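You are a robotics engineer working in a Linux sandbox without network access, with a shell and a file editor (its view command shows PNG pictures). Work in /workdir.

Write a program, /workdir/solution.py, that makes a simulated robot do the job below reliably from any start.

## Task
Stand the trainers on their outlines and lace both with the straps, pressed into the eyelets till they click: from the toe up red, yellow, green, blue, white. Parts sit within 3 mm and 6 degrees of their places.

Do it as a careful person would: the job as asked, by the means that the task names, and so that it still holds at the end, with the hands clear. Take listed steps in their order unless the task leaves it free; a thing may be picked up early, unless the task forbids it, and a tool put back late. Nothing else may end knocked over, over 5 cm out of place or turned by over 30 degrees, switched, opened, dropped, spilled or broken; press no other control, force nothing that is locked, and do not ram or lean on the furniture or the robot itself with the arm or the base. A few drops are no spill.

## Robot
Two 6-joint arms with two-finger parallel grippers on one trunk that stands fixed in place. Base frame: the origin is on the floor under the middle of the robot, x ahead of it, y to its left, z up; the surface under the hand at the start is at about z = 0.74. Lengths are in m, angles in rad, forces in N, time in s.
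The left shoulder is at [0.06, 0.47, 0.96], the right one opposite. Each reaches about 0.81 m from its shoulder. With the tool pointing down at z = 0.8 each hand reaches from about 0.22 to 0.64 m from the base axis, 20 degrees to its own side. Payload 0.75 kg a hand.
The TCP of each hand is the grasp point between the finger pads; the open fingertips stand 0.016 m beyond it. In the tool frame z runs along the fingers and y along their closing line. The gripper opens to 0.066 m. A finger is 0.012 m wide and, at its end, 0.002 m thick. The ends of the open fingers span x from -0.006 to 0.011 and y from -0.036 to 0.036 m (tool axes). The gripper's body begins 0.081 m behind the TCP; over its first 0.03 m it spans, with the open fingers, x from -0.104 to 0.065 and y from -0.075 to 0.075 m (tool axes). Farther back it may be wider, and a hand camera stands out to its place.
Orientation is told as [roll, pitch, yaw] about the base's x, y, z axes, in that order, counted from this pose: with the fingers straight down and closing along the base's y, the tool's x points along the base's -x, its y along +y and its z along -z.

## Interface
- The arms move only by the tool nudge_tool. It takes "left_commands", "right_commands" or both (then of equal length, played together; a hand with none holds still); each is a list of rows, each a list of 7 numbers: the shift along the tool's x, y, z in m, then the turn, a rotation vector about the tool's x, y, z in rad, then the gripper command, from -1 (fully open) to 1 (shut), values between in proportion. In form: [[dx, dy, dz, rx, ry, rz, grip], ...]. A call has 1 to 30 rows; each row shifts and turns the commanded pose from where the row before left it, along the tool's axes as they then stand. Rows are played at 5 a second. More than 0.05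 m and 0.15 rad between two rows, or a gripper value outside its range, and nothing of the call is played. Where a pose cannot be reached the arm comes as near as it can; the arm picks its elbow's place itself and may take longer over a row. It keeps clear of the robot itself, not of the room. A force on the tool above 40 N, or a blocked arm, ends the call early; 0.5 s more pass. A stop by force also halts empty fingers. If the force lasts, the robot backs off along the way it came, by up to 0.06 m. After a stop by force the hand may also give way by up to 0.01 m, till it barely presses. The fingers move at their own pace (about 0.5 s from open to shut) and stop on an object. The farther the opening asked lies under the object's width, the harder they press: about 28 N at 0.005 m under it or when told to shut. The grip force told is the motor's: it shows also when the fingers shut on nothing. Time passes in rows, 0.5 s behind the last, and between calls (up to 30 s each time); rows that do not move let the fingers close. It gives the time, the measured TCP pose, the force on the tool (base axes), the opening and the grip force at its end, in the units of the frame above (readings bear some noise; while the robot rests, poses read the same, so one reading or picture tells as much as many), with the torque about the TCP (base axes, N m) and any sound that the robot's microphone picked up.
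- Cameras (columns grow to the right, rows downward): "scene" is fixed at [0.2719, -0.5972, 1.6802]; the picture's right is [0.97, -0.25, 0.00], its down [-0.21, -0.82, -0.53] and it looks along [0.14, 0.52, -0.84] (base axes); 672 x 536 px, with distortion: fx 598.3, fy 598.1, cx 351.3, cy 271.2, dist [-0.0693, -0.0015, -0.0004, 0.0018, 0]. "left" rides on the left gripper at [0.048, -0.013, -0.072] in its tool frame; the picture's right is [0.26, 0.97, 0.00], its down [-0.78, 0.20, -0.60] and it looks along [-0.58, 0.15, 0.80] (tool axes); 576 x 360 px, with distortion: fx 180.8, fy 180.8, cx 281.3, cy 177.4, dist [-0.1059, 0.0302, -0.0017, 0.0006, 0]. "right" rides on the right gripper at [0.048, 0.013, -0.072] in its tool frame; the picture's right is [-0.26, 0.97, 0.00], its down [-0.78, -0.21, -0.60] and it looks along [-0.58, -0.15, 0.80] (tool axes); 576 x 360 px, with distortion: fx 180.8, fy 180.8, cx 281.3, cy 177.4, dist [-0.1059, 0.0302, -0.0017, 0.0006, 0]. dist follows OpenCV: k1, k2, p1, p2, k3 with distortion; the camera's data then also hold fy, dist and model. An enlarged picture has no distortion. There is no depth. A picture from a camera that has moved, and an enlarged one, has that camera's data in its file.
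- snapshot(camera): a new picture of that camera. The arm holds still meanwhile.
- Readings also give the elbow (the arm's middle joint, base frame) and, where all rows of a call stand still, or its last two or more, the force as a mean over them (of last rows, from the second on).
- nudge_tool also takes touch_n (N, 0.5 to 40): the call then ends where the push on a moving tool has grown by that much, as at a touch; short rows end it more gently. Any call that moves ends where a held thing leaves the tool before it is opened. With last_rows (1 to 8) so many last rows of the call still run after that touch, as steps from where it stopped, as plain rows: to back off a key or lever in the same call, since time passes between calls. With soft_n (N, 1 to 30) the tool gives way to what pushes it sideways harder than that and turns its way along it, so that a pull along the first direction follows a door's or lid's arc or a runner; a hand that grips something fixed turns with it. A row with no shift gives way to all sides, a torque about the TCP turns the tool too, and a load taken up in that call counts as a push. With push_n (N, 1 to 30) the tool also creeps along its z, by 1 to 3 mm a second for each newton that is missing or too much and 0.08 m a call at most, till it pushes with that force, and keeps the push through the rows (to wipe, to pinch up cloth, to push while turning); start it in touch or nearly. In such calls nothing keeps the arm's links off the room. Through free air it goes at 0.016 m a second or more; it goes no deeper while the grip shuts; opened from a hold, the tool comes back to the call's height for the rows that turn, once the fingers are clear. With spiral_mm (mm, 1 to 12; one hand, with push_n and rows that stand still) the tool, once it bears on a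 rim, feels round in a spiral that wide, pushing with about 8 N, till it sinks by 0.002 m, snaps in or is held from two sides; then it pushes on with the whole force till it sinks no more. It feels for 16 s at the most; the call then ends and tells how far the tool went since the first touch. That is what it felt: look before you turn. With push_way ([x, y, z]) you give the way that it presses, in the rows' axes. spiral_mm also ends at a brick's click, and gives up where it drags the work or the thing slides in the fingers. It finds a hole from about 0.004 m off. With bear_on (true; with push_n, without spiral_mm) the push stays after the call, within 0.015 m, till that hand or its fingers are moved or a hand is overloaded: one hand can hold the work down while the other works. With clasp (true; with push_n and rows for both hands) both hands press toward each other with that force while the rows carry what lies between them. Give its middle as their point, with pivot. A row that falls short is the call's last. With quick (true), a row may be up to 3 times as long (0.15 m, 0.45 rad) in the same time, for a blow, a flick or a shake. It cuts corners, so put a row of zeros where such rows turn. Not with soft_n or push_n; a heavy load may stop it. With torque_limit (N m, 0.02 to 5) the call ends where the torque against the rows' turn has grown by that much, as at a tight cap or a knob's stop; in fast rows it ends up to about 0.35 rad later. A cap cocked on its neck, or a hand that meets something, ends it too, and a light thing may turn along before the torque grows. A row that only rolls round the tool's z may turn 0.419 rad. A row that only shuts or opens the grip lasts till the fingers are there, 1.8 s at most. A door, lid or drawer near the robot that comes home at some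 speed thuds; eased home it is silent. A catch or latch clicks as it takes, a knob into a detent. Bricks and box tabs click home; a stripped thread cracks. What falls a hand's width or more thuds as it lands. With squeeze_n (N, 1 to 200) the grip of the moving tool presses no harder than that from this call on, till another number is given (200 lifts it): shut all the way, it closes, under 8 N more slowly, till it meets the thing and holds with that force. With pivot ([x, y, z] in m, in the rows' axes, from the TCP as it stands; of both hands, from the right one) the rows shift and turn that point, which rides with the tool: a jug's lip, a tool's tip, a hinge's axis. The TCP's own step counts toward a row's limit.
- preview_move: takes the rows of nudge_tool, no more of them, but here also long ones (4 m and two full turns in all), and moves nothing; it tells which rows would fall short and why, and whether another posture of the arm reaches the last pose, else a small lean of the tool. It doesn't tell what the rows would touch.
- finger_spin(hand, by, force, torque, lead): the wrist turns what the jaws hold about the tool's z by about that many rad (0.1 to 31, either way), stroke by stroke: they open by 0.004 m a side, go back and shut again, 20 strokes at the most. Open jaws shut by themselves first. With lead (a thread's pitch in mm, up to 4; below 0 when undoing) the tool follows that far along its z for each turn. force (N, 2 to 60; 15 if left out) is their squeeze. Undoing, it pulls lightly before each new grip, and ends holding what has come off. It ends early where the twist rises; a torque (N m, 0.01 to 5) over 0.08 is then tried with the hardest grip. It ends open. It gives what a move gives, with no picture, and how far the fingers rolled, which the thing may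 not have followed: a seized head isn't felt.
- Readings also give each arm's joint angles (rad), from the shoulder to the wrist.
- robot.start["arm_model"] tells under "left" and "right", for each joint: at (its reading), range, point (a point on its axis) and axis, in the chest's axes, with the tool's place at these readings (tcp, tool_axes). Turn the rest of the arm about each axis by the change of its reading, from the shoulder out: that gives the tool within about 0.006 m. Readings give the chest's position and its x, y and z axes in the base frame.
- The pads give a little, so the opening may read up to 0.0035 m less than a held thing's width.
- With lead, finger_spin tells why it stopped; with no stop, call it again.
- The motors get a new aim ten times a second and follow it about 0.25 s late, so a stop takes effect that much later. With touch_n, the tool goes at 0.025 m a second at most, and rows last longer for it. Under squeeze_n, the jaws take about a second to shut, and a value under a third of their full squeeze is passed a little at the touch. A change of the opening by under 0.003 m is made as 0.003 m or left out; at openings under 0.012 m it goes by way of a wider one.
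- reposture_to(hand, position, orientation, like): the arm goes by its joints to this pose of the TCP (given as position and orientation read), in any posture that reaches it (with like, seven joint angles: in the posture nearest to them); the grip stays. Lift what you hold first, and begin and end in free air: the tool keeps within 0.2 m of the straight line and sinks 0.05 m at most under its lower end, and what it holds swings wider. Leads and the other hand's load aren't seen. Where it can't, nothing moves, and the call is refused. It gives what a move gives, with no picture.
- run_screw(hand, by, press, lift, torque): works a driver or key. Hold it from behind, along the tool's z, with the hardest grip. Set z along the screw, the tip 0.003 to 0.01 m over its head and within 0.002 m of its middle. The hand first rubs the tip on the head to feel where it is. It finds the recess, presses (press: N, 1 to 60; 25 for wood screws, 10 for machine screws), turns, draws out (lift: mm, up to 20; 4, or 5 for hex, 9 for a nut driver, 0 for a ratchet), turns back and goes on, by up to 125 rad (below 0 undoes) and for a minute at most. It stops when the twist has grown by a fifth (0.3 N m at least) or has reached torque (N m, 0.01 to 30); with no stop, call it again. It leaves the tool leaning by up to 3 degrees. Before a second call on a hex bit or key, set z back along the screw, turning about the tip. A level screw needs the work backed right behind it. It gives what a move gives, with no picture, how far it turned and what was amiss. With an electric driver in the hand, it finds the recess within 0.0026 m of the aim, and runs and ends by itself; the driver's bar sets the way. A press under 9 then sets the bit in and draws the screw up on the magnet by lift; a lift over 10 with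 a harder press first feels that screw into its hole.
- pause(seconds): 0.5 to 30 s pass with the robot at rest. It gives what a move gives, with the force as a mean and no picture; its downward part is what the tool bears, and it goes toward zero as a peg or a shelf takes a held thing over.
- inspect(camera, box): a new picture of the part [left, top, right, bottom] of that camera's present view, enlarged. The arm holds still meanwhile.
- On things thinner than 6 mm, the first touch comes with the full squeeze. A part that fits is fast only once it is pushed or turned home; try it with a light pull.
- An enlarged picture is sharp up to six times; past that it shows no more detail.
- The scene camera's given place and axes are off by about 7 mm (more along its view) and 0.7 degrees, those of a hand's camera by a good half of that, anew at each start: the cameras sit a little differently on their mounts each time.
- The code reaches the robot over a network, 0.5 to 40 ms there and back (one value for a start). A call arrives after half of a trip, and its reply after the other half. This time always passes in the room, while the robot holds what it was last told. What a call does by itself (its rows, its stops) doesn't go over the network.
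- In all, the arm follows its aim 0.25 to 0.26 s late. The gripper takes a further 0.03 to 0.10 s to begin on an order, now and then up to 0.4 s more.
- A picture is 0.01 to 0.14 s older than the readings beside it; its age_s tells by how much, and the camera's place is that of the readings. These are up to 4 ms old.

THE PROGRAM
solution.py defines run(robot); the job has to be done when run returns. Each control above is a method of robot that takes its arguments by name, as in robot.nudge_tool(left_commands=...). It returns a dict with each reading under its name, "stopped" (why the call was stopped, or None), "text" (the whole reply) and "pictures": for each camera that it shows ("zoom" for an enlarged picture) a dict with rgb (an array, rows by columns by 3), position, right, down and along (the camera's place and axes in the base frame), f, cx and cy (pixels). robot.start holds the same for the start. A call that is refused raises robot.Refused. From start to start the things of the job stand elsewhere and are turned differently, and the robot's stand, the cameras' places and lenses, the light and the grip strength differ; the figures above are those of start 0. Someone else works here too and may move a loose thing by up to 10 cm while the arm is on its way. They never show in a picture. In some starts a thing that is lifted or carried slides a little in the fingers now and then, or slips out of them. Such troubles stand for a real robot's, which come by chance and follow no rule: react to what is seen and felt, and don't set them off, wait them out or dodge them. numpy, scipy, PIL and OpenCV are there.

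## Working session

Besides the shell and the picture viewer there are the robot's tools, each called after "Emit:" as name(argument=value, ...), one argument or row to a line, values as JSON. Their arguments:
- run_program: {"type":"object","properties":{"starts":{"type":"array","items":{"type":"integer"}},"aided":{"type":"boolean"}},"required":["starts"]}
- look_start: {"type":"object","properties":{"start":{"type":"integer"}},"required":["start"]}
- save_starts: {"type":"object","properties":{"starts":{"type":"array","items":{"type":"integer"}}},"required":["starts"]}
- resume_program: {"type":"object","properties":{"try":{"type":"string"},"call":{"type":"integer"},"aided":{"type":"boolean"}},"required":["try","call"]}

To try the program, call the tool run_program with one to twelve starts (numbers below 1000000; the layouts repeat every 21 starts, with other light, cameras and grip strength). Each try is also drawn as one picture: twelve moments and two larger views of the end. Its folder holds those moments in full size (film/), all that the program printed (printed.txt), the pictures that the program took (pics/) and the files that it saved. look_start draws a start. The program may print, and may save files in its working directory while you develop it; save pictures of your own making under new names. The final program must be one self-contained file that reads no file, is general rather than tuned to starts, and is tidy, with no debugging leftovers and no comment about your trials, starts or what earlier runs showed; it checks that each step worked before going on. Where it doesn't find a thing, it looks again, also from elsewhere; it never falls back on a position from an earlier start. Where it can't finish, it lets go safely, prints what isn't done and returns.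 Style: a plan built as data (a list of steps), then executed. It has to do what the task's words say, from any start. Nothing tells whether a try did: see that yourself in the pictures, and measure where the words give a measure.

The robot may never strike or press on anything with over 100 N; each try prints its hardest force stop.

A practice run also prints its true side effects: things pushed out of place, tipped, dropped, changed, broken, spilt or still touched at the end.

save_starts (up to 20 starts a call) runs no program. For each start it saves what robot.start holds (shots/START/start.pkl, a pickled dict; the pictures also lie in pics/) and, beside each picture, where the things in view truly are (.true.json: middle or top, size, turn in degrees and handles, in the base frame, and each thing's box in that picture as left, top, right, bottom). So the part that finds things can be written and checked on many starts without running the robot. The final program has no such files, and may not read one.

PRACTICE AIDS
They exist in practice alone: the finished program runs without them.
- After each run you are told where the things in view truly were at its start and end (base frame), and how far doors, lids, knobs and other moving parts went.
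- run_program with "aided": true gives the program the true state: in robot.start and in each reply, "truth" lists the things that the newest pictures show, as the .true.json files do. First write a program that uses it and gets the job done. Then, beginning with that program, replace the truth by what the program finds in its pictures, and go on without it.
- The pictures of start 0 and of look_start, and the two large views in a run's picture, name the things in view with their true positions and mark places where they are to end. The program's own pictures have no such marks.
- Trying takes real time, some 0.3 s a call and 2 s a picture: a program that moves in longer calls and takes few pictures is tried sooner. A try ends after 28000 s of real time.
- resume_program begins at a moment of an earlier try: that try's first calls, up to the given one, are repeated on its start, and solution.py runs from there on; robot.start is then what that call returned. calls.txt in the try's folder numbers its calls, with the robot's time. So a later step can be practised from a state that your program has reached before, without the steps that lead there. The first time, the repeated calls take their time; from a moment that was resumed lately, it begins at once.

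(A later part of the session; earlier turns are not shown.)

```bash
cd /workdir; cat src/10_geometry.py src/20_shapes.py src/30_vision.py
```

```text
"""Stand two trainers on their outlines and lace them with press-in straps.

Every part is found by fitting its outline to enlarged pictures, so that it is
known relative to the fingers that are about to touch it.  Lengths are in
metres unless a name or a factor MM says otherwise.
"""
import re

import cv2
import numpy as np
from scipy.interpolate import CubicSpline
from scipy.optimize import least_squares
from scipy.spatial.transform import Rotation

MM = 0.001
DEG = np.pi / 180
X, Y, Z = np.eye(3)
TABLE = 0.74
WORKSPACE = np.array([[0.18, -0.5, TABLE], [0.82, 0.58, TABLE + 0.03]])
CLEAR = TABLE + 0.175


class Failed(Exception):
    """A step did not work."""


# ---------------------------------------------------------------- geometry

def unit(v):
    v = np.asarray(v, float)
    return v / np.linalg.norm(v, axis=-1, keepdims=True)


def rot(vector):
    return cv2.Rodrigues(np.asarray(vector, float))[0]


def rotvec(matrix):
    return Rotation.from_matrix(matrix[:3, :3]).as_rotvec()


def pose(rotation=None, place=None):
    out = np.eye(4)
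    if rotation is not None:
        out[:3, :3] = rotation
    if place is not None:
        out[:3, 3] = place
    return out


def shift(vector):
    return pose(None, vector)


def step(six):
    """The pose for a shift and a rotation vector."""
    return pose(rot(six[3:]), six[:3])


def between(a, b):
    """Shift and rotation vector that lead from pose a to pose b, in a's axes."""
    d = inverse(a) @ b
    return np.r_[d[:3, 3], rotvec(d)]


def inverse(m):
    return pose(m[:3, :3].T, -m[:3, :3].T @ m[:3, 3])


def carry(m, points):
    return np.asarray(points) @ m[:3, :3].T + m[:3, 3]


def frame(z, y, place):
    """The pose with this z axis whose y axis is as near to y as it can be."""
    z = unit(z)
    y = unit(y - z * np.dot(y, z))
    return pose(np.c_[np.cross(y, z), y, z], place)


def flat(x, y, z, yaw):
    return pose(rot(Z * yaw), [x, y, z])


def yaw_of(m):
    return np.arctan2(m[1, 0], m[0, 0])


def heading(azimuth):
    return np.array([np.cos(azimuth), np.sin(azimuth), 0.0])


def downward(tilt, azimuth):
    """The direction that points down and leans by tilt toward azimuth."""
    return np.sin(tilt) * heading(azimuth) - np.cos(tilt) * Z


def gap(a, b):
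    return np.linalg.norm(a[:3, 3] - b[:3, 3])


def angle(a, b):
    return np.linalg.norm(rotvec(a[:3, :3].T @ b[:3, :3]))


# ------------------------------------------------------------------ shapes
# Strap axes: x along it, z up (the pins point down), origin midway between
# the undersides of its two heads.  Trainer axes: x from toe to heel, origin
# under its middle.  Tip axes: the tool's, origin midway between the fingertips.

COLOURS = ("red", "yellow", "green", "blue", "white")
PIN_SPAN = dict(zip(COLOURS, np.array([48.55, 53.1, 54.8, 56.5, 59.5]) * MM))
PIN_LENGTH = 8.5 * MM
BLOCK_HALF = np.array([7.94, 4.47, 5.39]) * MM
BLOCK = np.array([0, 0, 9.56]) * MM
EYELETS = np.array([
    [[-33.30, -24.46, 80.59], [-33.29, 24.09, 80.59]],
    [[-17.40, -27.20, 89.41], [-17.40, 25.91, 89.41]],
    [[-1.55, -28.22, 98.26], [-1.55, 26.57, 98.26]],
    [[14.32, -29.06, 107.10], [14.32, 27.43, 107.10]],
    [[30.38, -30.57, 114.70], [30.38, 28.95, 114.70]]]) * MM
EYELET_SLOPES = np.array([30, 30, 30, 30, 20]) * DEG
SEAT_HEIGHT = 2.9 * MM
BOARD = TABLE + 0.0125
RACK = TABLE + 0.014
OUTLINES_APART = 0.136
TIP = shift([0.0025, 0, 0.016])
FULL_OPENING = 0.066


def circle(count):
    t = np.linspace(0, 2 * np.pi, count, endpoint=False)
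    return np.c_[np.cos(t), np.sin(t), np.zeros(count)]


class Solid:
    """A union of convex lumps, seen by its silhouette."""

    def __init__(self, lumps, shown=None):
        self.lumps = lumps
        self.points = np.vstack(lumps)
        self.shown = shown

    def hulls(self, picture, where):
        for lump in self.lumps:
            uv = picture.project(carry(where, lump))
            order = cv2.convexHull(uv.astype(np.float32), returnPoints=False)[:, 0]
            yield lump[order], uv[order]

    def outline(self, picture, where, spacing=4.0):
        """Points on the silhouette and its outward normals in the picture."""
        points, normals, owners, sides = [], [], [], []
        for k, (corners, uv) in enumerate(self.hulls(picture, where)):
            edge = np.roll(uv, -1, 0) - uv
            length = np.linalg.norm(edge, axis=1) + 1e-9
            out = np.c_[edge[:, 1], -edge[:, 0]] / length[:, None]
            out *= np.sign((out * (uv - uv.mean(0))).sum())
            sides.append((out, (out * uv).sum(1)))
            run = np.r_[0, np.cumsum(length)]
            at = np.arange(spacing / 2, run[-1], spacing)
            i = np.searchsorted(run, at) - 1
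            part = ((at - run[i]) / length[i])[:, None]
            points.append(corners[i] * (1 - part) + np.roll(corners, -1, 0)[i] * part)
            normals.append(out[i])
            owners.append(np.full(len(i), k))
        points, normals, owners = map(np.concatenate, (points, normals, owners))
        probes = picture.project(carry(where, points)) + 1.5 * normals
        keep = self.shown(points) if self.shown else np.ones(len(points), bool)
        for k, (out, offset) in enumerate(sides):
            keep &= (owners == k) | ((probes @ out.T - offset).max(1) > 0)
        return points[keep], normals[keep]

    def mask(self, picture, where):
        out = np.zeros(picture.rgb.shape[:2], np.uint8)
        for _, uv in self.hulls(picture, where):
            corners = np.round(np.clip(uv, -8000, 8000) * 8).astype(np.int32)
            cv2.fillConvexPoly(out, corners, 1, shift=3)
        return out


def strap_solid(colour):
    half, ring = PIN_SPAN[colour] / 2, circle(16)
    t = np.linspace(0, np.pi / 2, 4)
    ball = np.array([[np.cos(a) * np.cos(b), np.cos(a) * np.sin(b), np.sin(a)]
                     for a in t for b in t])
    corner = BLOCK_HALF + (ball - 1) * 2.4 * MM
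    lumps = [BLOCK + np.vstack([corner * [i, j, k]
                                for i in (-1, 1) for j in (-1, 1) for k in (-1, 1)])]
    for end in (-1, 1):
        for profile in ([(3.9, 0), (3.9, 3.04), (3.06, 3.88)],
                        [(1.44, 0), (1.44, -6.9), (0.6, -8.5)]):
            lumps.append(np.vstack([(ring * r + Z * z) * MM + X * end * half
                                    for r, z in profile]))
        cuts = [X * end * x + MM * (ring[:, [2, 0, 1]] * [0, 3.23, 1.7]
                                    + Z * (7.11 - 5.05 * (x / half) ** 1.94))
                for x in np.linspace(7 * MM, half - 2 * MM, 4)]
        lumps += [np.vstack(cuts[i:i + 2]) for i in range(3)]
    return Solid(lumps)


STRAPS = {colour: strap_solid(colour) for colour in COLOURS}
SEATED = {colour: Solid(solid.lumps, lambda points: points[:, 2] > -MM) for colour, solid in STRAPS.items()}


def turned(strap, vector):
    """A strap's pose after a turn about its block."""
    return strap @ pose(rot(vector), BLOCK) @ shift(-BLOCK)


def finger_solid(opening, length=0.022):
    lumps = [np.array([[x, side * (opening / 2 + y), -back]
                       for back in (0, length)
                       for x, skew in ((4.95 * MM + 0.199 * back, 0.028),
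                                       (-4.95 * MM - 0.339 * back, -0.028))
                       for y in (0.089 * back - 0.09 * MM, 1.48 * MM + (0.408 + skew) * back)])
             for side in (-1, 1)]
    return Solid(lumps, lambda points: points[:, 2] > 0.002 - length)


def lattice(low, high, spacing):
    """Points that fill a box."""
    axes = [np.linspace(a, b, int((b - a) / spacing) + 2) for a, b in zip(low, high)]
    return np.stack(np.meshgrid(*axes), -1).reshape(-1, len(axes))


HAND = MM * np.vstack([lattice(low, high, 16) for low, high in (
    ([-22, -75, -120], [22, 75, -97]),
    ([-107, -24, -150], [-30, 24, -97]),
    ([30, -28, -110], [63, 28, -88]),
    ([-35, -40, -220], [35, 40, -120]))])


class Eyelets:
    """The metal rings of one trainer, seen by their inner and outer edges."""

    RADIUS, WIRE = 3.45 * MM, 0.7 * MM

    def __init__(self, mirrored):
        self.pairs = EYELETS * [1, -1 if mirrored else 1, 1]
        self.points = self.pairs.reshape(-1, 3)

    def rings(self):
        """For each ring: its middle, its axis and its spokes."""
        for pair, slope in zip(self.pairs, EYELET_SLOPES):
            for middle in pair:
                lean = rot(-Y * slope) @ rot(-X * np.sign(middle[1]) * 7.5 * DEG)
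                yield middle, lean[:, 2], self.RADIUS * circle(14) @ lean.T

    def outline(self, picture, where):
        eye = carry(inverse(where), picture.pose[:3, 3])
        points, outward = [], []
        for middle, axis, spokes in self.rings():
            across = unit(np.cross(np.cross(axis, spokes), middle + spokes - eye))
            for sign in (1, -1):
                points.append(middle + spokes + sign * self.WIRE * across)
                outward.append(sign * across)
        points, outward = np.vstack(points), np.vstack(outward)
        uv = picture.project(carry(where, points))
        return points, unit(picture.project(carry(where, points + outward * 1e-4)) - uv)


class Outline:
    """A sole's outline painted on the board, in the axes of the trainer that belongs there."""

    SIDES = [-1.7, 18.5, 35.8, 40.0, 38.2, 34.8, 40.2, 49.8, 52.4, 49.9, 41.5, 28.0, 10.8,
             -8.0, -26.5, -41.2, -50.3, -52.4, -47.6, -42.5, -42.9, -44.0, -39.4, -22.1, -1.7]

    def __init__(self, mirrored):
        side = CubicSpline(np.linspace(0, 2 * np.pi, len(self.SIDES)), self.SIDES, bc_type="periodic")
        t = np.linspace(0, 2 * np.pi, 160, endpoint=False)
        mirror = [1, -1 if mirrored else 1, 1]
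        self.points = np.c_[148.0 * np.cos(t), side(t), 0 * t] * mirror * MM
        self.outward = unit(np.c_[side(t, 1), 148.0 * np.sin(t), 0 * t]) * mirror

    def outline(self, picture, where):
        along = np.cross(Z, self.outward)
        uv, beside, out = (picture.project(carry(where, self.points + 1e-4 * way))
                           for way in (0, along, self.outward))
        normals = unit(beside - uv)[:, ::-1] * [1, -1]
        return self.points, normals * np.sign((normals * (out - uv)).sum(1))[:, None]

# ------------------------------------------------------------------ vision

def blur(image, sigma):
    return cv2.GaussianBlur(image, (0, 0), sigma)


def is_wood(r, g, b):
    """1 where the logarithms of the channels have the hue of wood, else 0."""
    return np.float32((abs(r - b - 0.8) < 0.4) & (abs(g - (r + b) / 2 - 0.06) < 0.1))


def camera_pose(data):
    u, _, v = np.linalg.svd(np.c_[data["right"], data["down"], data["along"]])
    return pose(u @ v, data["position"])


class Picture:
    """An enlarged picture, which has no distortion, and where it was taken from."""

    def __init__(self, data, where, joints=None):
        self.rgb = data["rgb"]
        self.f = data["f"]
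        self.centre = np.array([data["cx"], data["cy"]])
        self.size = np.array(self.rgb.shape[1::-1])
        self.pose = where
        self.joints = joints
        self.hidden = np.zeros(self.rgb.shape[:2], np.uint8)
        self.layers = {}
        self.evens_out_light = True

    def local(self, points):
        return (np.asarray(points) - self.pose[:3, 3]) @ self.pose[:3, :3]

    def project(self, points):
        p = self.local(points)
        return p[..., :2] / np.maximum(p[..., 2:], 1e-3) * self.f + self.centre

    def on_level(self, uv, height):
        """Where the rays through these pixels meet the level at this height."""
        xy = (np.asarray(uv, float) - self.centre) / self.f
        rays = np.c_[xy, np.ones(len(xy))] @ self.pose[:3, :3].T
        return self.pose[:3, 3] + rays * ((height - self.pose[2, 3]) / rays[:, 2])[:, None]

    def pixels_per_metre(self, point):
        return self.f / self.local(point)[2]

    def shows(self, uv):
        inside = (uv > 2).all(-1) & (uv < self.size - 3).all(-1)
        i = np.clip(uv, 0, self.size - 1).astype(int)
        return inside & (self.hidden[i[..., 1], i[..., 0]] == 0)

    def hide(self, solid, where, margin=3):
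        grown = cv2.dilate(solid.mask(self, where), np.ones((2 * margin + 1,) * 2, np.uint8))
        self.hidden = self.hidden | grown

    def layer(self, name):
        """A grey picture that is high where the pixels look like the named stuff."""
        if name not in self.layers:
            r, g, b = cv2.split(blur(self.rgb.astype(np.float32), 0.7))
            light = (r + g + b + 60) / 2
            total = light if self.evens_out_light else 200
            self.layers[name] = {
                "red": lambda: (r - 1.5 * g + 0.5 * b) / total,
                "yellow": lambda: ((r + g) / 2 - b) / total,
                "green": lambda: (g - (r + b) / 2) / total,
                "blue": lambda: (b - r) / total,
                "white": lambda: (np.minimum(np.minimum(r, g), b) - 1.5 * np.maximum(r - b - light / 8, 0)) / 255,
                "metal": lambda: np.minimum(np.minimum(r, g), b) / 255,
                "finger": lambda: -np.minimum(np.maximum(np.maximum(r, g), b), 130) / 255,
                "paint": lambda: (b - r) / total,
                "wood": lambda: is_wood(*(np.log(blur(c, 1.3) + 10) for c in (r, g, b))),
            }[name]()
        return self.layers[name]


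def sample(layer, uv):
    uv = uv.astype(np.float32)
    return cv2.remap(layer, uv[..., 0], uv[..., 1], cv2.INTER_LINEAR,
                     borderMode=cv2.BORDER_REPLICATE)


def nearest_edges(layer, uv, normals, reach, shaded):
    """How far along each normal the layer falls off most steeply, and how steeply.

    A shaded thing may also be darker than what lies behind it.
    """
    s = np.arange(-np.ceil(reach) - 1, np.ceil(reach) + 2)
    values = sample(layer, uv[:, None] + s[None, :, None] * normals[:, None])
    fall, s = values[:, :-2] - values[:, 2:], s[1:-1]
    if shaded:
        fall = np.maximum(fall, -0.8 * fall)
    k = np.clip((fall * np.exp(-(s / reach) ** 2)).argmax(1), 1, len(s) - 2)
    before, peak, after = (fall[np.arange(len(k)), k + d] for d in (-1, 0, 1))
    fine = (after - before) / (2 * np.maximum(2 * peak - before - after, 1e-6))
    return s[k] + np.clip(fine, -1, 1), peak


class Fit:
    """A shape's pose, refined from a guess by the edges in one picture.

    spread: how far the guess may be off, as shifts and turns in the shape's axes.
    reach: how far from the guess an edge is looked for at first.
    """

    def __init__(self, picture, shape, stuff, guess, spread, reach, contrast=0.02):
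        self.picture, self.pose = picture, guess
        self.support, self.count, self.information = 0.0, 0, np.zeros((6, 6))
        stiffness = 1 / np.asarray(spread, float) ** 2
        layer = picture.layer(stuff)
        first = reach * picture.pixels_per_metre(carry(guess, shape.points.mean(0)))
        reaches = [r for r in first * 0.62 ** np.arange(8) if r > 3.5] + [3.5, 3, 3]
        for r in reaches:
            points, normals = shape.outline(picture, self.pose)
            uv = picture.project(carry(self.pose, points))
            seen = picture.shows(uv)
            if seen.sum() < 12:
                return
            points, normals, uv = points[seen], normals[seen], uv[seen]
            along, steep = nearest_edges(blur(layer, r / 10) if r > 8 else layer, uv, normals, r,
                                         stuff == "white")
            targets = uv + normals * along[:, None]
            clear = np.clip(steep / max(np.percentile(steep, 60), 1e-4), 0, 1) ** 2
            scale = max(r / 4, 0.7)
            for _ in range(3):
                world = carry(self.pose, points)
                miss = ((picture.project(world) - targets) * normals).sum(1)
                p = picture.local(world)
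                pull = np.c_[normals, -(normals * p[:, :2]).sum(1) / p[:, 2]] * picture.f / p[:, 2:]
                pull = pull @ picture.pose[:3, :3].T @ self.pose[:3, :3]
                slope = np.c_[pull, np.cross(points, pull)]
                weight = clear / (scale ** 2 + miss ** 2) / 4
                self.information = slope.T @ (slope * weight[:, None])
                self.pose = self.pose @ step(-np.linalg.solve(
                    self.information + np.diag(stiffness),
                    slope.T @ (weight * miss) + stiffness * between(guess, self.pose)))
        tangents = normals[:, ::-1] * [1, -1]
        askew = abs(sample(layer, (targets + tangents)[None]) - sample(layer, (targets - tangents)[None]))[0]
        agree = (abs(miss) < 1.3) & (steep > contrast) & (askew < 0.7 * steep)
        self.support, self.count = agree.mean(), int(agree.sum())


def spread(shifts, turns):
    """Six uncertainties from millimetres and degrees, each one number or three."""
    return np.r_[np.broadcast_to(shifts, 3) * MM, np.broadcast_to(turns, 3) * DEG]


def slide(picture, solid, stuff, where, reach, part=None):
    """The shift in pixels, up to reach, that best lays a silhouette on the picture."""
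    scale = picture.pixels_per_metre(carry(where, solid.points.mean(0)))
    fine, wide = max(0.4 * MM * scale, 1), 1.8 * MM * scale
    mask = solid.mask(picture, where).astype(np.float32)
    pattern = blur(mask, fine) - blur(mask, wide)
    if part is not None:
        pattern *= part
    layer = picture.layer(stuff)
    pad = int(reach * scale)
    seen = (picture.hidden == 0).astype(np.float32)
    detail = seen * (blur(layer, fine) - blur(layer * seen, wide) / (blur(seen, wide) + 1e-3))
    detail = cv2.copyMakeBorder(detail, *[pad] * 4, cv2.BORDER_CONSTANT, value=0)
    _, score, _, at = cv2.minMaxLoc(cv2.matchTemplate(detail, pattern, cv2.TM_CCORR))
    return np.array(at, float) - pad, score / max((pattern ** 2).sum(), 1e-6)


def bright_rings(picture, diameter):
    """Middles of the bright rings of about this many pixels that lie on black."""
    layer = picture.layer("metal")
    size = int(diameter) | 1
    ridges = cv2.morphologyEx(layer, cv2.MORPH_TOPHAT, np.ones((size, size), np.uint8))
    bright = ((ridges > 0.13) & (layer - ridges < 0.27)).astype(np.uint8)
    _, labels, stats, _ = cv2.connectedComponentsWithStats(bright)
    found = []
    for x, y, w, h, _ in stats[1:]:
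        if 0.55 * diameter < max(w, h) < 1.9 * diameter and min(w, h) > 0.25 * diameter:
            middle = np.array([x + (w - 1) / 2, y + (h - 1) / 2])
            if layer[int(middle[1] + 0.5), int(middle[0] + 0.5)] < 0.75 * layer[y:y + h, x:x + w].max():
                found.append(middle)
    return np.array(found).reshape(-1, 2)


def spot_eyelets(picture, eyelets, near, radius):
    """Roughly, the pose of a trainer whose eyelets lie within radius of a point."""
    model, floor = eyelets.points, near[2] - eyelets.points[:, 2].mean()
    uv = bright_rings(picture, 8.3 * MM * picture.pixels_per_metre(near))
    uv = uv[np.linalg.norm(picture.on_level(uv, near[2]) - near, axis=1) < radius]
    if len(uv) < 6:
        return None
    places = np.array([picture.on_level(uv, floor + point[2])[:, :2] for point in model])
    best, best_score = None, 5.0
    for a, b in ((0, 6), (1, 7), (2, 8), (3, 9), (0, 1), (4, 5), (8, 9)):
        span = (model[b] - model[a])[:2]
        seen = places[b][None] - places[a][:, None]
        fitting = abs(np.linalg.norm(seen, axis=2) / np.linalg.norm(span) - 1) < 0.15
        for i, j in zip(*np.nonzero(fitting)):
            yaw = np.arctan2(*seen[i, j][::-1]) - np.arctan2(*span[::-1])
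            middle = places[a, i] + places[b, j] - (rot(Z * yaw) @ (model[a] + model[b]))[:2]
            guess = flat(*middle / 2, floor, yaw)
            misses = np.linalg.norm(places - carry(guess, model)[:, None, :2], axis=2)
            score = np.exp(-(misses.min(1) / (6 * MM)) ** 2).sum()
            if score > best_score:
                best, best_score = guess, score
    return best


def fit_eyelets(picture, eyelets, guess, doubt, reach=6 * MM):
    """Fit a trainer by its rings, each sought within reach of where the guess has it."""
    layer, middles, targets = picture.layer("metal"), [], []
    for middle, _, spokes in eyelets.rings():
        scale = picture.pixels_per_metre(carry(guess, middle))
        shifts = scale * lattice([-reach] * 2, [reach] * 2, 0.4 * MM)[:, None]
        inner, wire, outer = (picture.project(carry(guess, middle + k * spokes)) + shifts
                              for k in (0.45, 1, 1.55))
        ridge = sample(layer, wire) - np.maximum(sample(layer, inner), sample(layer, outer))
        score = (np.clip(ridge, -0.05, 0.15) * picture.shows(wire)).mean(1)
        if score.max() > 0.05:
            middles.append(middle)
            targets.append(picture.project(carry(guess, middle))
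                           + shifts[score > 0.93 * score.max(), 0].mean(0))
    centre = shift(eyelets.points.mean(0))

    def residuals(six):
        seen = picture.project(carry(guess @ centre @ step(six) @ inverse(centre), middles))
        return np.r_[(seen - targets).ravel() / (0.3 * MM * scale), six / doubt]

    if middles:
        six = least_squares(residuals, np.zeros(6), x_scale=0.01, loss="soft_l1").x
        six = least_squares(residuals, six, x_scale=0.01, loss="cauchy").x
        guess = guess @ centre @ step(six) @ inverse(centre)
    return Fit(picture, eyelets, "metal", guess, doubt, 0.8 * MM)


def find_eyelets(picture, eyelets, near, radius):
    """The pose of a trainer near a point; the rows look alike, so their neighbours are tried too."""
    guess = spot_eyelets(picture, eyelets, near, radius)
    if guess is None:
        return None
    row = (eyelets.pairs[2] - eyelets.pairs[1]).mean(0)
    fits = [fit_eyelets(picture, eyelets, guess @ shift(k * row), spread(15, 8), 8 * MM)
            for k in (0, -1, 1)]
    return max(fits, key=lambda fit: fit.count).pose


class Map:
    """A level of the room seen from above, redrawn from a picture."""

    def __init__(self, picture, low, high, height, spacing):
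        self.picture, self.low, self.spacing = picture, np.array(low[:2]), spacing
        x, y = np.meshgrid(*(np.arange(a, b, spacing) for a, b in zip(low[:2], high[:2])))
        self.points = np.stack([x, y, np.full_like(x, height)], -1)
        self.uv = picture.project(self.points)

    def layer(self, name):
        fine = self.spacing * self.picture.pixels_per_metre(self.points.mean((0, 1)))
        return sample(blur(self.picture.layer(name), 0.3 * fine), self.uv)


def spot_board(picture):
    """Roughly, the pose of the point midway between the two outlines."""
    seen = Map(picture, *WORKSPACE, BOARD, 3 * MM)
    paint, best = np.clip(seen.layer("paint"), -0.35, 0), (0.4, None)
    for yaw in np.arange(-20, 21, 2.5) * DEG:
        pattern = np.zeros((89, 109), np.uint8)
        for side in (-1, 1):
            points = (Outline(side > 0).points + Y * side * OUTLINES_APART / 2) @ rot(Z * yaw).T
            cv2.fillPoly(pattern, [np.round(points[:, :2] / seen.spacing + [54, 44]).astype(int)], 1)
        match = cv2.matchTemplate(paint, pattern.astype(np.float32), cv2.TM_CCOEFF_NORMED)
        _, score, _, (column, row) = cv2.minMaxLoc(match)
        if score > best[0]:
            best = score, flat(*seen.points[row + 44, column + 54], yaw)
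    return best[1]
```

```bash
cd /workdir; cat src/40_arm.py src/50_calibration.py
```

```text
# -------------------------------------------------------------------- arms

MOVING_JOINTS = [0, 1, 3, 4, 5, 6]
AT_REST = np.diag([-1.0, 1, -1])
SCATTER = np.array([1.0, 1.8, 3.0, 3.5, 3.0, 3.5]) * 1e-3
STIFFNESS = np.array([150.0, 205, 205, 45, 50, 10])
ROOM = np.array([0.2, 0.1, 0.55, 0.3, 0.25, 0.25])
ROW_SHIFT, ROW_TURN, MOST_ROWS = 0.048, 0.145, 30


class Arm:
    """One arm: its kinematics, its calibration and what it was last told.

    Poses are true poses of the tip.  The joints' readings are off by constant
    angles, which are learned from pictures; they also trail their aim by a
    sag plus friction, which is learned from every free move.
    """

    def __init__(self, robot, name):
        self.robot, self.name = robot, name
        self.side = 1 if name == "left" else -1
        start = robot.start
        model = start["arm_model"][name]
        points = np.array(model["point"]) + start["chest position"]
        self.shoulder = points[1]
        ends = [points[1], points[3], points[5], np.add(model["tcp"], start["chest position"])]
        self.links = np.linalg.norm(np.diff(ends, axis=0), axis=1)
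        upper = points[3] - points[1]
        self.crank = np.arctan2(np.hypot(*upper[:2]), upper[2]) - model["at"][1]
        self.limits = np.array(model["range"])[MOVING_JOINTS].T + [[0.004], [-0.004]]
        self.limits[0, 2] = self.crank + 0.1
        self.limits[0, 4] = 0.1
        self.offsets, self.calibrated, self.sounds = np.zeros(6), False, []
        self.parked = self.tip_at(np.array([-1.85 * self.side, -0.6, 2.35, 0, 0.95, 0]))
        self.note(start)
        self.aim = self.joints.copy()
        self.grip = -1.0
        self.lens = start["pictures"][name]
        self.mount = inverse(self.tip) @ camera_pose(self.lens)
        self.lag = np.array([[0, -8, 0, 0, 0, 0], [3, 17, 9, 6, 5, 5]]).T * 1e-3
        self.lag_doubt = np.array([np.diag([s, s / 2]) ** 2 for s in self.lag[:, 1]])

    def tool(self, q):
        turn = rot(Z * q[0])
        forearm = turn @ rot(Y * (q[1] + q[2]))
        hand = forearm @ rot(Z * q[3]) @ rot(Y * q[4]) @ rot(Z * q[5])
        ways = np.c_[turn @ rot(Y * (q[1] + self.crank))[:, 2], forearm[:, 2], hand[:, 2]]
        return pose(hand, self.shoulder + ways @ self.links)

    def solve(self, tool):
        """Joint angles for a pose of the tool; the arm stretches toward what is too far."""
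        upper, fore, hand = self.links
        wrist = tool[:3, 3] - hand * tool[:3, 2] - self.shoulder
        bend = np.arccos(np.clip((wrist @ wrist - upper ** 2 - fore ** 2) / (2 * upper * fore), -1, 1))
        lean = (np.arctan2(np.hypot(*wrist[:2]), wrist[2])
                - np.arctan2(fore * np.sin(bend), upper + fore * np.cos(bend)))
        waist = np.arctan2(wrist[1], wrist[0])
        r = (rot(Z * waist) @ rot(Y * (lean + bend))).T @ tool[:3, :3]
        return np.array([waist, lean - self.crank, bend + self.crank, np.arctan2(r[1, 2], r[0, 2]),
                         np.arccos(np.clip(r[2, 2], -1, 1)), np.arctan2(r[2, 1], -r[2, 0])])

    def tip_at(self, joints):
        return self.tool(joints + self.offsets) @ TIP

    @property
    def tip(self):
        return self.tip_at(self.joints)

    def joints_for(self, tip):
        return self.solve(tip @ inverse(TIP)) - self.offsets

    def strain(self, tip):
        """How near a pose brings the joints to the ends of their ranges; infinite if beyond."""
        q = self.joints_for(tip)
        room = np.minimum(q - self.limits[0], self.limits[1] - q) / ROOM
        return (np.maximum(1 - room, 0) ** 2).sum() if room.min() > 0 else np.inf

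    def reaches(self, tip):
        return self.strain(tip) < np.inf

    def note(self, reply):
        turn = Rotation.from_euler("xyz", reply[self.name + "_orientation"]).as_matrix()
        self.joints = self.solve(pose(turn @ AT_REST, reply[self.name + "_position"]))
        self.opening = reply[self.name + "_gripper_width"]
        self.force = np.array(reply[self.name + "_contact_force"])
        self.sounds += re.findall("snap|pop", str(reply.get("heard")))
        self.reply = reply

    def set_opening(self, opening):
        """Choose the opening that the next rows ask for."""
        self.grip = float(np.clip(1 - 2 * opening / FULL_OPENING, -1, 1))

    def rows_to(self, aims):
        """Rows that lead the commanded pose through these joint angles."""
        rows, last = [], self.aim
        for aim in aims:
            six = between(self.tool(last), self.tool(aim))
            parts = max(np.linalg.norm(six[:3]) / ROW_SHIFT, np.linalg.norm(six[3:]) / ROW_TURN)
            if parts > 1:
                self.aim, before = last, self.aim
                rows += self.rows_to(np.linspace(last, aim, int(parts) + 2)[1:])
                self.aim = before
            else:
                rows.append([*map(float, six), self.grip])
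            last = aim
        return rows

    def play(self, aims, **options):
        """Send the arm through these aims and return the last reply."""
        rows = self.rows_to(aims)
        for first in range(0, len(rows), MOST_ROWS):
            reply = self.robot.nudge_tool(
                **{self.name + "_commands": rows[first:first + MOST_ROWS]}, **options)
            self.note(reply)
            if "out of reach" in reply["text"]:
                self.regain_aim()
                return dict(reply, stopped="a pose was out of reach")
            if reply["stopped"]:
                self.aim = self.joints
                return reply
        self.aim = np.array(aims[-1])
        return reply

    def regain_aim(self):
        """After a row has fallen short the commanded pose is unknown; name one just above the hand."""
        self.aim = self.joints
        above = shift(Z * 0.02) @ self.tool(self.joints)
        try:
            self.note(self.robot.reposture_to(
                hand=self.name, position=above[:3, 3].tolist(), like=self.reply[self.name + "_joint angles"],
                orientation=Rotation.from_matrix(above[:3, :3] @ AT_REST).as_euler("xyz").tolist()))
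        except self.robot.Refused:
            return
        self.aim = self.solve(above)

    def follow(self, path, rest=0, learn=True, **options):
        """Move the joints along a path, leading each by as much as it trails."""
        start, last, aims = self.joints, self.joints, []
        for q in path:
            way = np.where(abs(q - last) * len(path) > [4e-4, 4e-4, 6e-4, 3e-3, 1e-3, 3e-3],
                           np.sign(q - last), 0)
            aims.append(np.clip(q + self.lag[:, 0] + way * self.lag[:, 1], *self.limits))
            pace, last = abs(q - last), q
        reply = self.play(aims + aims[-1:] * rest, **options)
        if learn and not reply["stopped"]:
            self.learn_lag(way, pace * 0.5 ** rest, self.joints - start, path[-1] - start)
        return reply

    def learn_lag(self, way, pace, moved, wanted):
        travel = np.linalg.norm(moved)
        for j in range(6):
            size = self.lag[j, 1]
            self.lag_doubt[j] += np.diag([0.12 + min(travel, 1) * 0.6, 0.06 + min(travel, 1) * 0.2]) ** 2 * size ** 2
            if way[j]:
                trail = self.aim[j] - self.joints[j]
                if abs(wanted[j]) > 1e-3 and moved[j] / wanted[j] < 0.25:
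                    trail += way[j] * 0.12 * size
                h = np.array([1, way[j]])
                gain = self.lag_doubt[j] @ h / (h @ self.lag_doubt[j] @ h + (SCATTER[j] + 0.1 * pace[j]) ** 2)
                self.lag[j] += gain * (trail - h @ self.lag[j])
                self.lag_doubt[j] -= np.outer(gain, h @ self.lag_doubt[j])
                self.lag[j, 1] = np.clip(self.lag[j, 1], 1.5e-3, 0.03)

    def line(self, target, stride=0.03, start=None):
        """Joint angles along the straight way to a pose."""
        start = self.tip if start is None else start
        six = between(start, target)
        count = int(max(np.linalg.norm(six[:3]) / stride, np.linalg.norm(six[3:]) / 0.13)) + 1
        return [self.joints_for(start @ step(six * k / count)) for k in range(1, count + 1)]

    def swing(self, target, start=None):
        """Joint angles along the way to a pose on which all joints turn evenly."""
        first = self.joints if start is None else self.joints_for(start)
        last = self.joints_for(target)
        marks = [self.tool(q) for q in np.linspace(first, last, 9)]
        count = max(max(gap(a, b) / 0.042, angle(a, b) / 0.135) for a, b in zip(marks, marks[1:]))
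        return list(np.linspace(first, last, int(8 * count) + 2)[1:])

    def move(self, *targets, stride=0.03, rest=1, **options):
        """Go straight through these poses."""
        path, start = [], self.tip
        for target in targets:
            if not self.reaches(target):
                raise Failed(f"the {self.name} arm cannot reach there")
            path += self.line(target, stride, start)
            start = target
        return self.follow(path, rest, **options)

    def raised(self, tip):
        """The pose straight above this one at which the hand clears all that stands."""
        lowest = min(carry(tip, HAND)[:, 2].min(), tip[2, 3])
        return shift(Z * max(CLEAR - lowest, 0)) @ tip

    def way_to(self, target):
        """Joint angles along the way up, across and down to a pose."""
        up, over = self.raised(self.tip), self.raised(target)
        path = self.line(up, 0.04) if gap(up, self.tip) > 0.005 else []
        path += path[-1:] + [self.joints_for(self.raised(self.tip_at(q))) for q in self.swing(over, up)]
        if gap(over, target) > 0.005:
            path += path[-1:] + self.line(target, 0.035, over)
        return path

    def is_free(self, target, *further):
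        """Whether the way to a pose, and on through further ones, keeps clear of the robot itself."""
        way = self.way_to(target)
        tools = [self.tool(q) for q in (self.aim, *way[::-max(len(way) // 8, 1)][::-1],
                                        *map(self.joints_for, further))]
        rows = [[*map(float, between(a, b)), self.grip] for a, b in zip(tools, tools[1:])]
        return "fall short" not in self.robot.preview_move(**{self.name + "_commands": rows})["text"]

    def travel(self, target):
        """Go up, across and down to a pose; near full stretch, friction alone may stop a move."""
        if not self.reaches(target):
            raise Failed(f"the {self.name} arm cannot reach there")
        for _ in range(5):
            start = self.tip
            away = (target - start)[:3, 3]
            near = angle(start, target) < 0.3 and (np.linalg.norm(away) < 0.06 or np.hypot(*away[:2]) < 0.015)
            stopped = self.follow(self.line(target) if near else self.way_to(target), rest=1)["stopped"]
            if not stopped or "force" not in stopped:
                return
            if gap(start, self.tip) < 2 * MM:
                break
        raise Failed("a move was stopped: " + stopped)

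    def ease(self, way, stride):
        """Move by a shift while in touch with something; how far the tip has come along it."""
        start = self.tip
        self.follow(self.line(shift(way) @ start, stride), rest=1, learn=False)
        return unit(way) @ (self.tip - start)[:3, 3]

    def rest(self, pushing=0.0):
        """Stay where the hand is, pressing down with no more than this force."""
        self.play([self.joints + self.lag[:, 0] + self.leads_for(-Z * pushing, self.joints)])

    def release(self, pushing=0.0):
        """Open the fingers a little and draw them back."""
        self.rest(pushing)
        self.work_fingers(max(self.opening, 0.012) + 0.009)
        self.ease(-0.025 * self.tip[:3, 2], 0.008)

    def let_go(self):
        """Lower whatever the fingers hold till it rests, and release it."""
        if self.grip == 1:
            for _ in range(25 if self.opening > MM else 0):
                if self.ease(-0.012 * Z, 0.006) < 0.004:
                    break
            self.release()

    def leads_for(self, force, joints):
        """By how much the aims must lead the joints for the tip to push with a force."""
        here = self.tip_at(joints)[:3, 3]
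        levers = np.array([self.tip_at(joints + d)[:3, 3] - here for d in np.eye(6) * 1e-4]) / 1e-4
        return levers @ force / STIFFNESS

    def work_fingers(self, opening, **options):
        """Open or shut without moving."""
        self.set_opening(opening)
        return self.play([self.aim], **options)

    def view(self, point, tilt, azimuth, distance, roll=0.0, lead=17 * DEG):
        """Bring the camera to see a point along a slanted way, by lead clear of the tool's axis."""
        for more in np.arange(0, 50, 5) * DEG:
            way = downward(tilt + more, azimuth)
            turn = frame(way, heading(azimuth + 90 * DEG + roll), point)[:3, :3] @ rot(Y * lead)
            view = pose(turn, point - way * distance - turn @ self.mount[:3, 3])
            view = shift(way * gap(view, self.raised(view)) / way[2]) @ view
            if self.strain(view) < 0.3 and self.is_free(view):
                self.travel(view)
                return True
        return False

    def look(self, points, margin=0.01):
        """An enlarged picture of these points from the hand's camera."""
        data = enlarge(self.robot, self.name, self.lens, self.tip @ self.mount, points, margin)
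        picture = Picture(data, self.tip @ self.mount, self.joints)
        picture.hide(finger_solid(self.opening, 0.045), self.tip)
        return picture


def enlarge(robot, camera, lens, where, points, margin):
    """The camera's data and enlarged picture for a box round these points."""
    local = carry(inverse(where), np.reshape(points, (-1, 3)))
    local = np.vstack([local + margin * d for d in (X, -X, Y, -Y)])
    local[:, 2] = np.maximum(local[:, 2], np.linalg.norm(local[:, :2], axis=1) / 2)
    matrix = np.array([[lens["f"], 0, lens["cx"]], [0, lens.get("fy", lens["f"]), lens["cy"]], [0, 0, 1]])
    uv = cv2.projectPoints(local, np.zeros(3), np.zeros(3), matrix,
                           np.asarray(lens.get("dist", np.zeros(5)), float))[0].reshape(-1, 2)
    size = np.array(lens["rgb"].shape[1::-1])
    low, high = np.clip(uv.min(0), 0, size), np.clip(uv.max(0), 0, size)
    half = size / 2 * np.clip(((high - low) / size).max(), 1 / 6, 1)
    middle = np.clip((low + high) / 2, half, size - half)
    box = [int(round(v)) for v in (*(middle - half), *(middle + half))]
    return robot.inspect(camera=camera, box=box)["pictures"]["zoom"]


def survey(robot):
    """The workspace as the scene camera shows it, pieced together from enlarged pictures."""
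    lens = robot.start["pictures"]["scene"]
    where, tile = camera_pose(lens), np.array(lens["rgb"].shape[1::-1])
    f = np.linalg.norm(where[:3, 3] - WORKSPACE.mean(0)) / (0.7 * MM)
    local = carry(inverse(where), lattice(*WORKSPACE, 0.02))
    uv = local[:, :2] / local[:, 2:] * f
    low, size = uv.min(0), np.ptp(uv, axis=0).astype(int)
    rgb, hidden = np.zeros((*size[::-1], 3), np.uint8), np.ones(size[::-1], np.uint8)
    part = size / np.ceil(size / (0.97 * tile))
    for corner in np.unique(np.minimum((uv - low) // part, np.round(size / part) - 1), axis=0):
        edges = (low + part * (corner + lattice([-0.05] * 2, [1.05] * 2, 2))) / f
        data = enlarge(robot, "scene", lens, where, carry(where, np.c_[edges, np.ones(4)]), 0)
        zoom = f / data["f"]
        warp = np.c_[np.eye(2) * zoom, -low - zoom * np.array([data["cx"], data["cy"]])]
        covered = cv2.warpAffine(np.full(tile[::-1], 255, np.uint8), warp, size) == 255
        rgb[covered], hidden[covered] = cv2.warpAffine(data["rgb"], warp, size)[covered], 0
    picture = Picture(dict(rgb=rgb, f=f, cx=-low[0], cy=-low[1]), where)
    picture.hidden = hidden
    return picture


def together(*moves):
    """Lead both arms through their paths at once; each move is (arm, path)."""
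    plans = {arm: [q + arm.lag[:, 0] for q in path] for arm, path in moves}
    rows = {arm: arm.rows_to(aims) for arm, aims in plans.items()}
    count = max(map(len, rows.values())) + 2
    for arm in rows:
        rows[arm] += [[0.0] * 6 + [arm.grip]] * (count - len(rows[arm]))
    for first in range(0, count, MOST_ROWS):
        reply = arm.robot.nudge_tool(**{arm.name + "_commands": rows[arm][first:first + MOST_ROWS]
                                        for arm in rows})
        for arm in rows:
            arm.note(reply)
            arm.aim = arm.joints if reply["stopped"] else plans[arm][-1]
        if reply["stopped"]:
            return


# ------------------------------------------------------------- calibration

def find_fingers(arm):
    """Learn where the camera sits by the fingertips in its picture; False if unclear."""
    fingers = finger_solid(arm.opening)
    ends = np.array([lump[:4].mean(0) for lump in fingers.lumps])
    picture = arm.look(carry(arm.tip, ends), 0.016)
    picture.hidden[:] = 0
    rows, columns = np.mgrid[:picture.size[1], :picture.size[0]]
    seen = []
    for lump, uv in zip(fingers.lumps, picture.project(carry(arm.tip, ends))):
        near = np.hypot(columns - uv[0], rows - uv[1]) < 0.1 * picture.f
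        seen.append(uv + slide(picture, Solid([lump]), "finger", arm.tip, 0.012, near)[0])
    off = least_squares(lambda d: (picture.project(carry(arm.tip, ends + d)) - seen).ravel(),
                        np.zeros(3), x_scale=MM).x
    fit = Fit(picture, fingers, "finger", arm.tip @ shift(off), spread(10, 0.4), 2 * MM)
    if fit.support < 0.6 or gap(fit.pose, arm.tip) > 0.015:
        return False
    arm.mount = inverse(fit.pose) @ picture.pose
    return True


def learn_offsets(arm, outlines, trainers):
    """Learn the joints' offsets from views of an outline and of a standing trainer.

    Returns the pose of the outline.
    """
    def seen(fit, x):
        camera = arm.tool(fit.picture.joints + x[:6]) @ TIP @ arm.mount @ step(x[10:])
        return camera @ inverse(fit.picture.pose) @ fit.pose

    def residuals(x):
        misses = [between(flat(*x[6:10]), seen(fit, x)) / spread(0.6, 0.3) for fit in outlines]
        for fit in trainers:
            stands = seen(fit, x)
            misses.append([(stands[2, 3] - TABLE) / MM, *stands[:2, 2] / (0.4 * DEG)])
        return np.concatenate([*misses, x[:6] / (1.7 * DEG), [(x[8] - BOARD) / MM],
                               x[10:] / spread(0.5, 0.25)])

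    first = outlines[0].pose
    x = np.r_[arm.offsets, first[:2, 3], BOARD, yaw_of(first), np.zeros(6)]
    x = least_squares(residuals, x, x_scale=0.01, loss="soft_l1").x
    arm.offsets = x[:6]
    return flat(*x[6:10])
```

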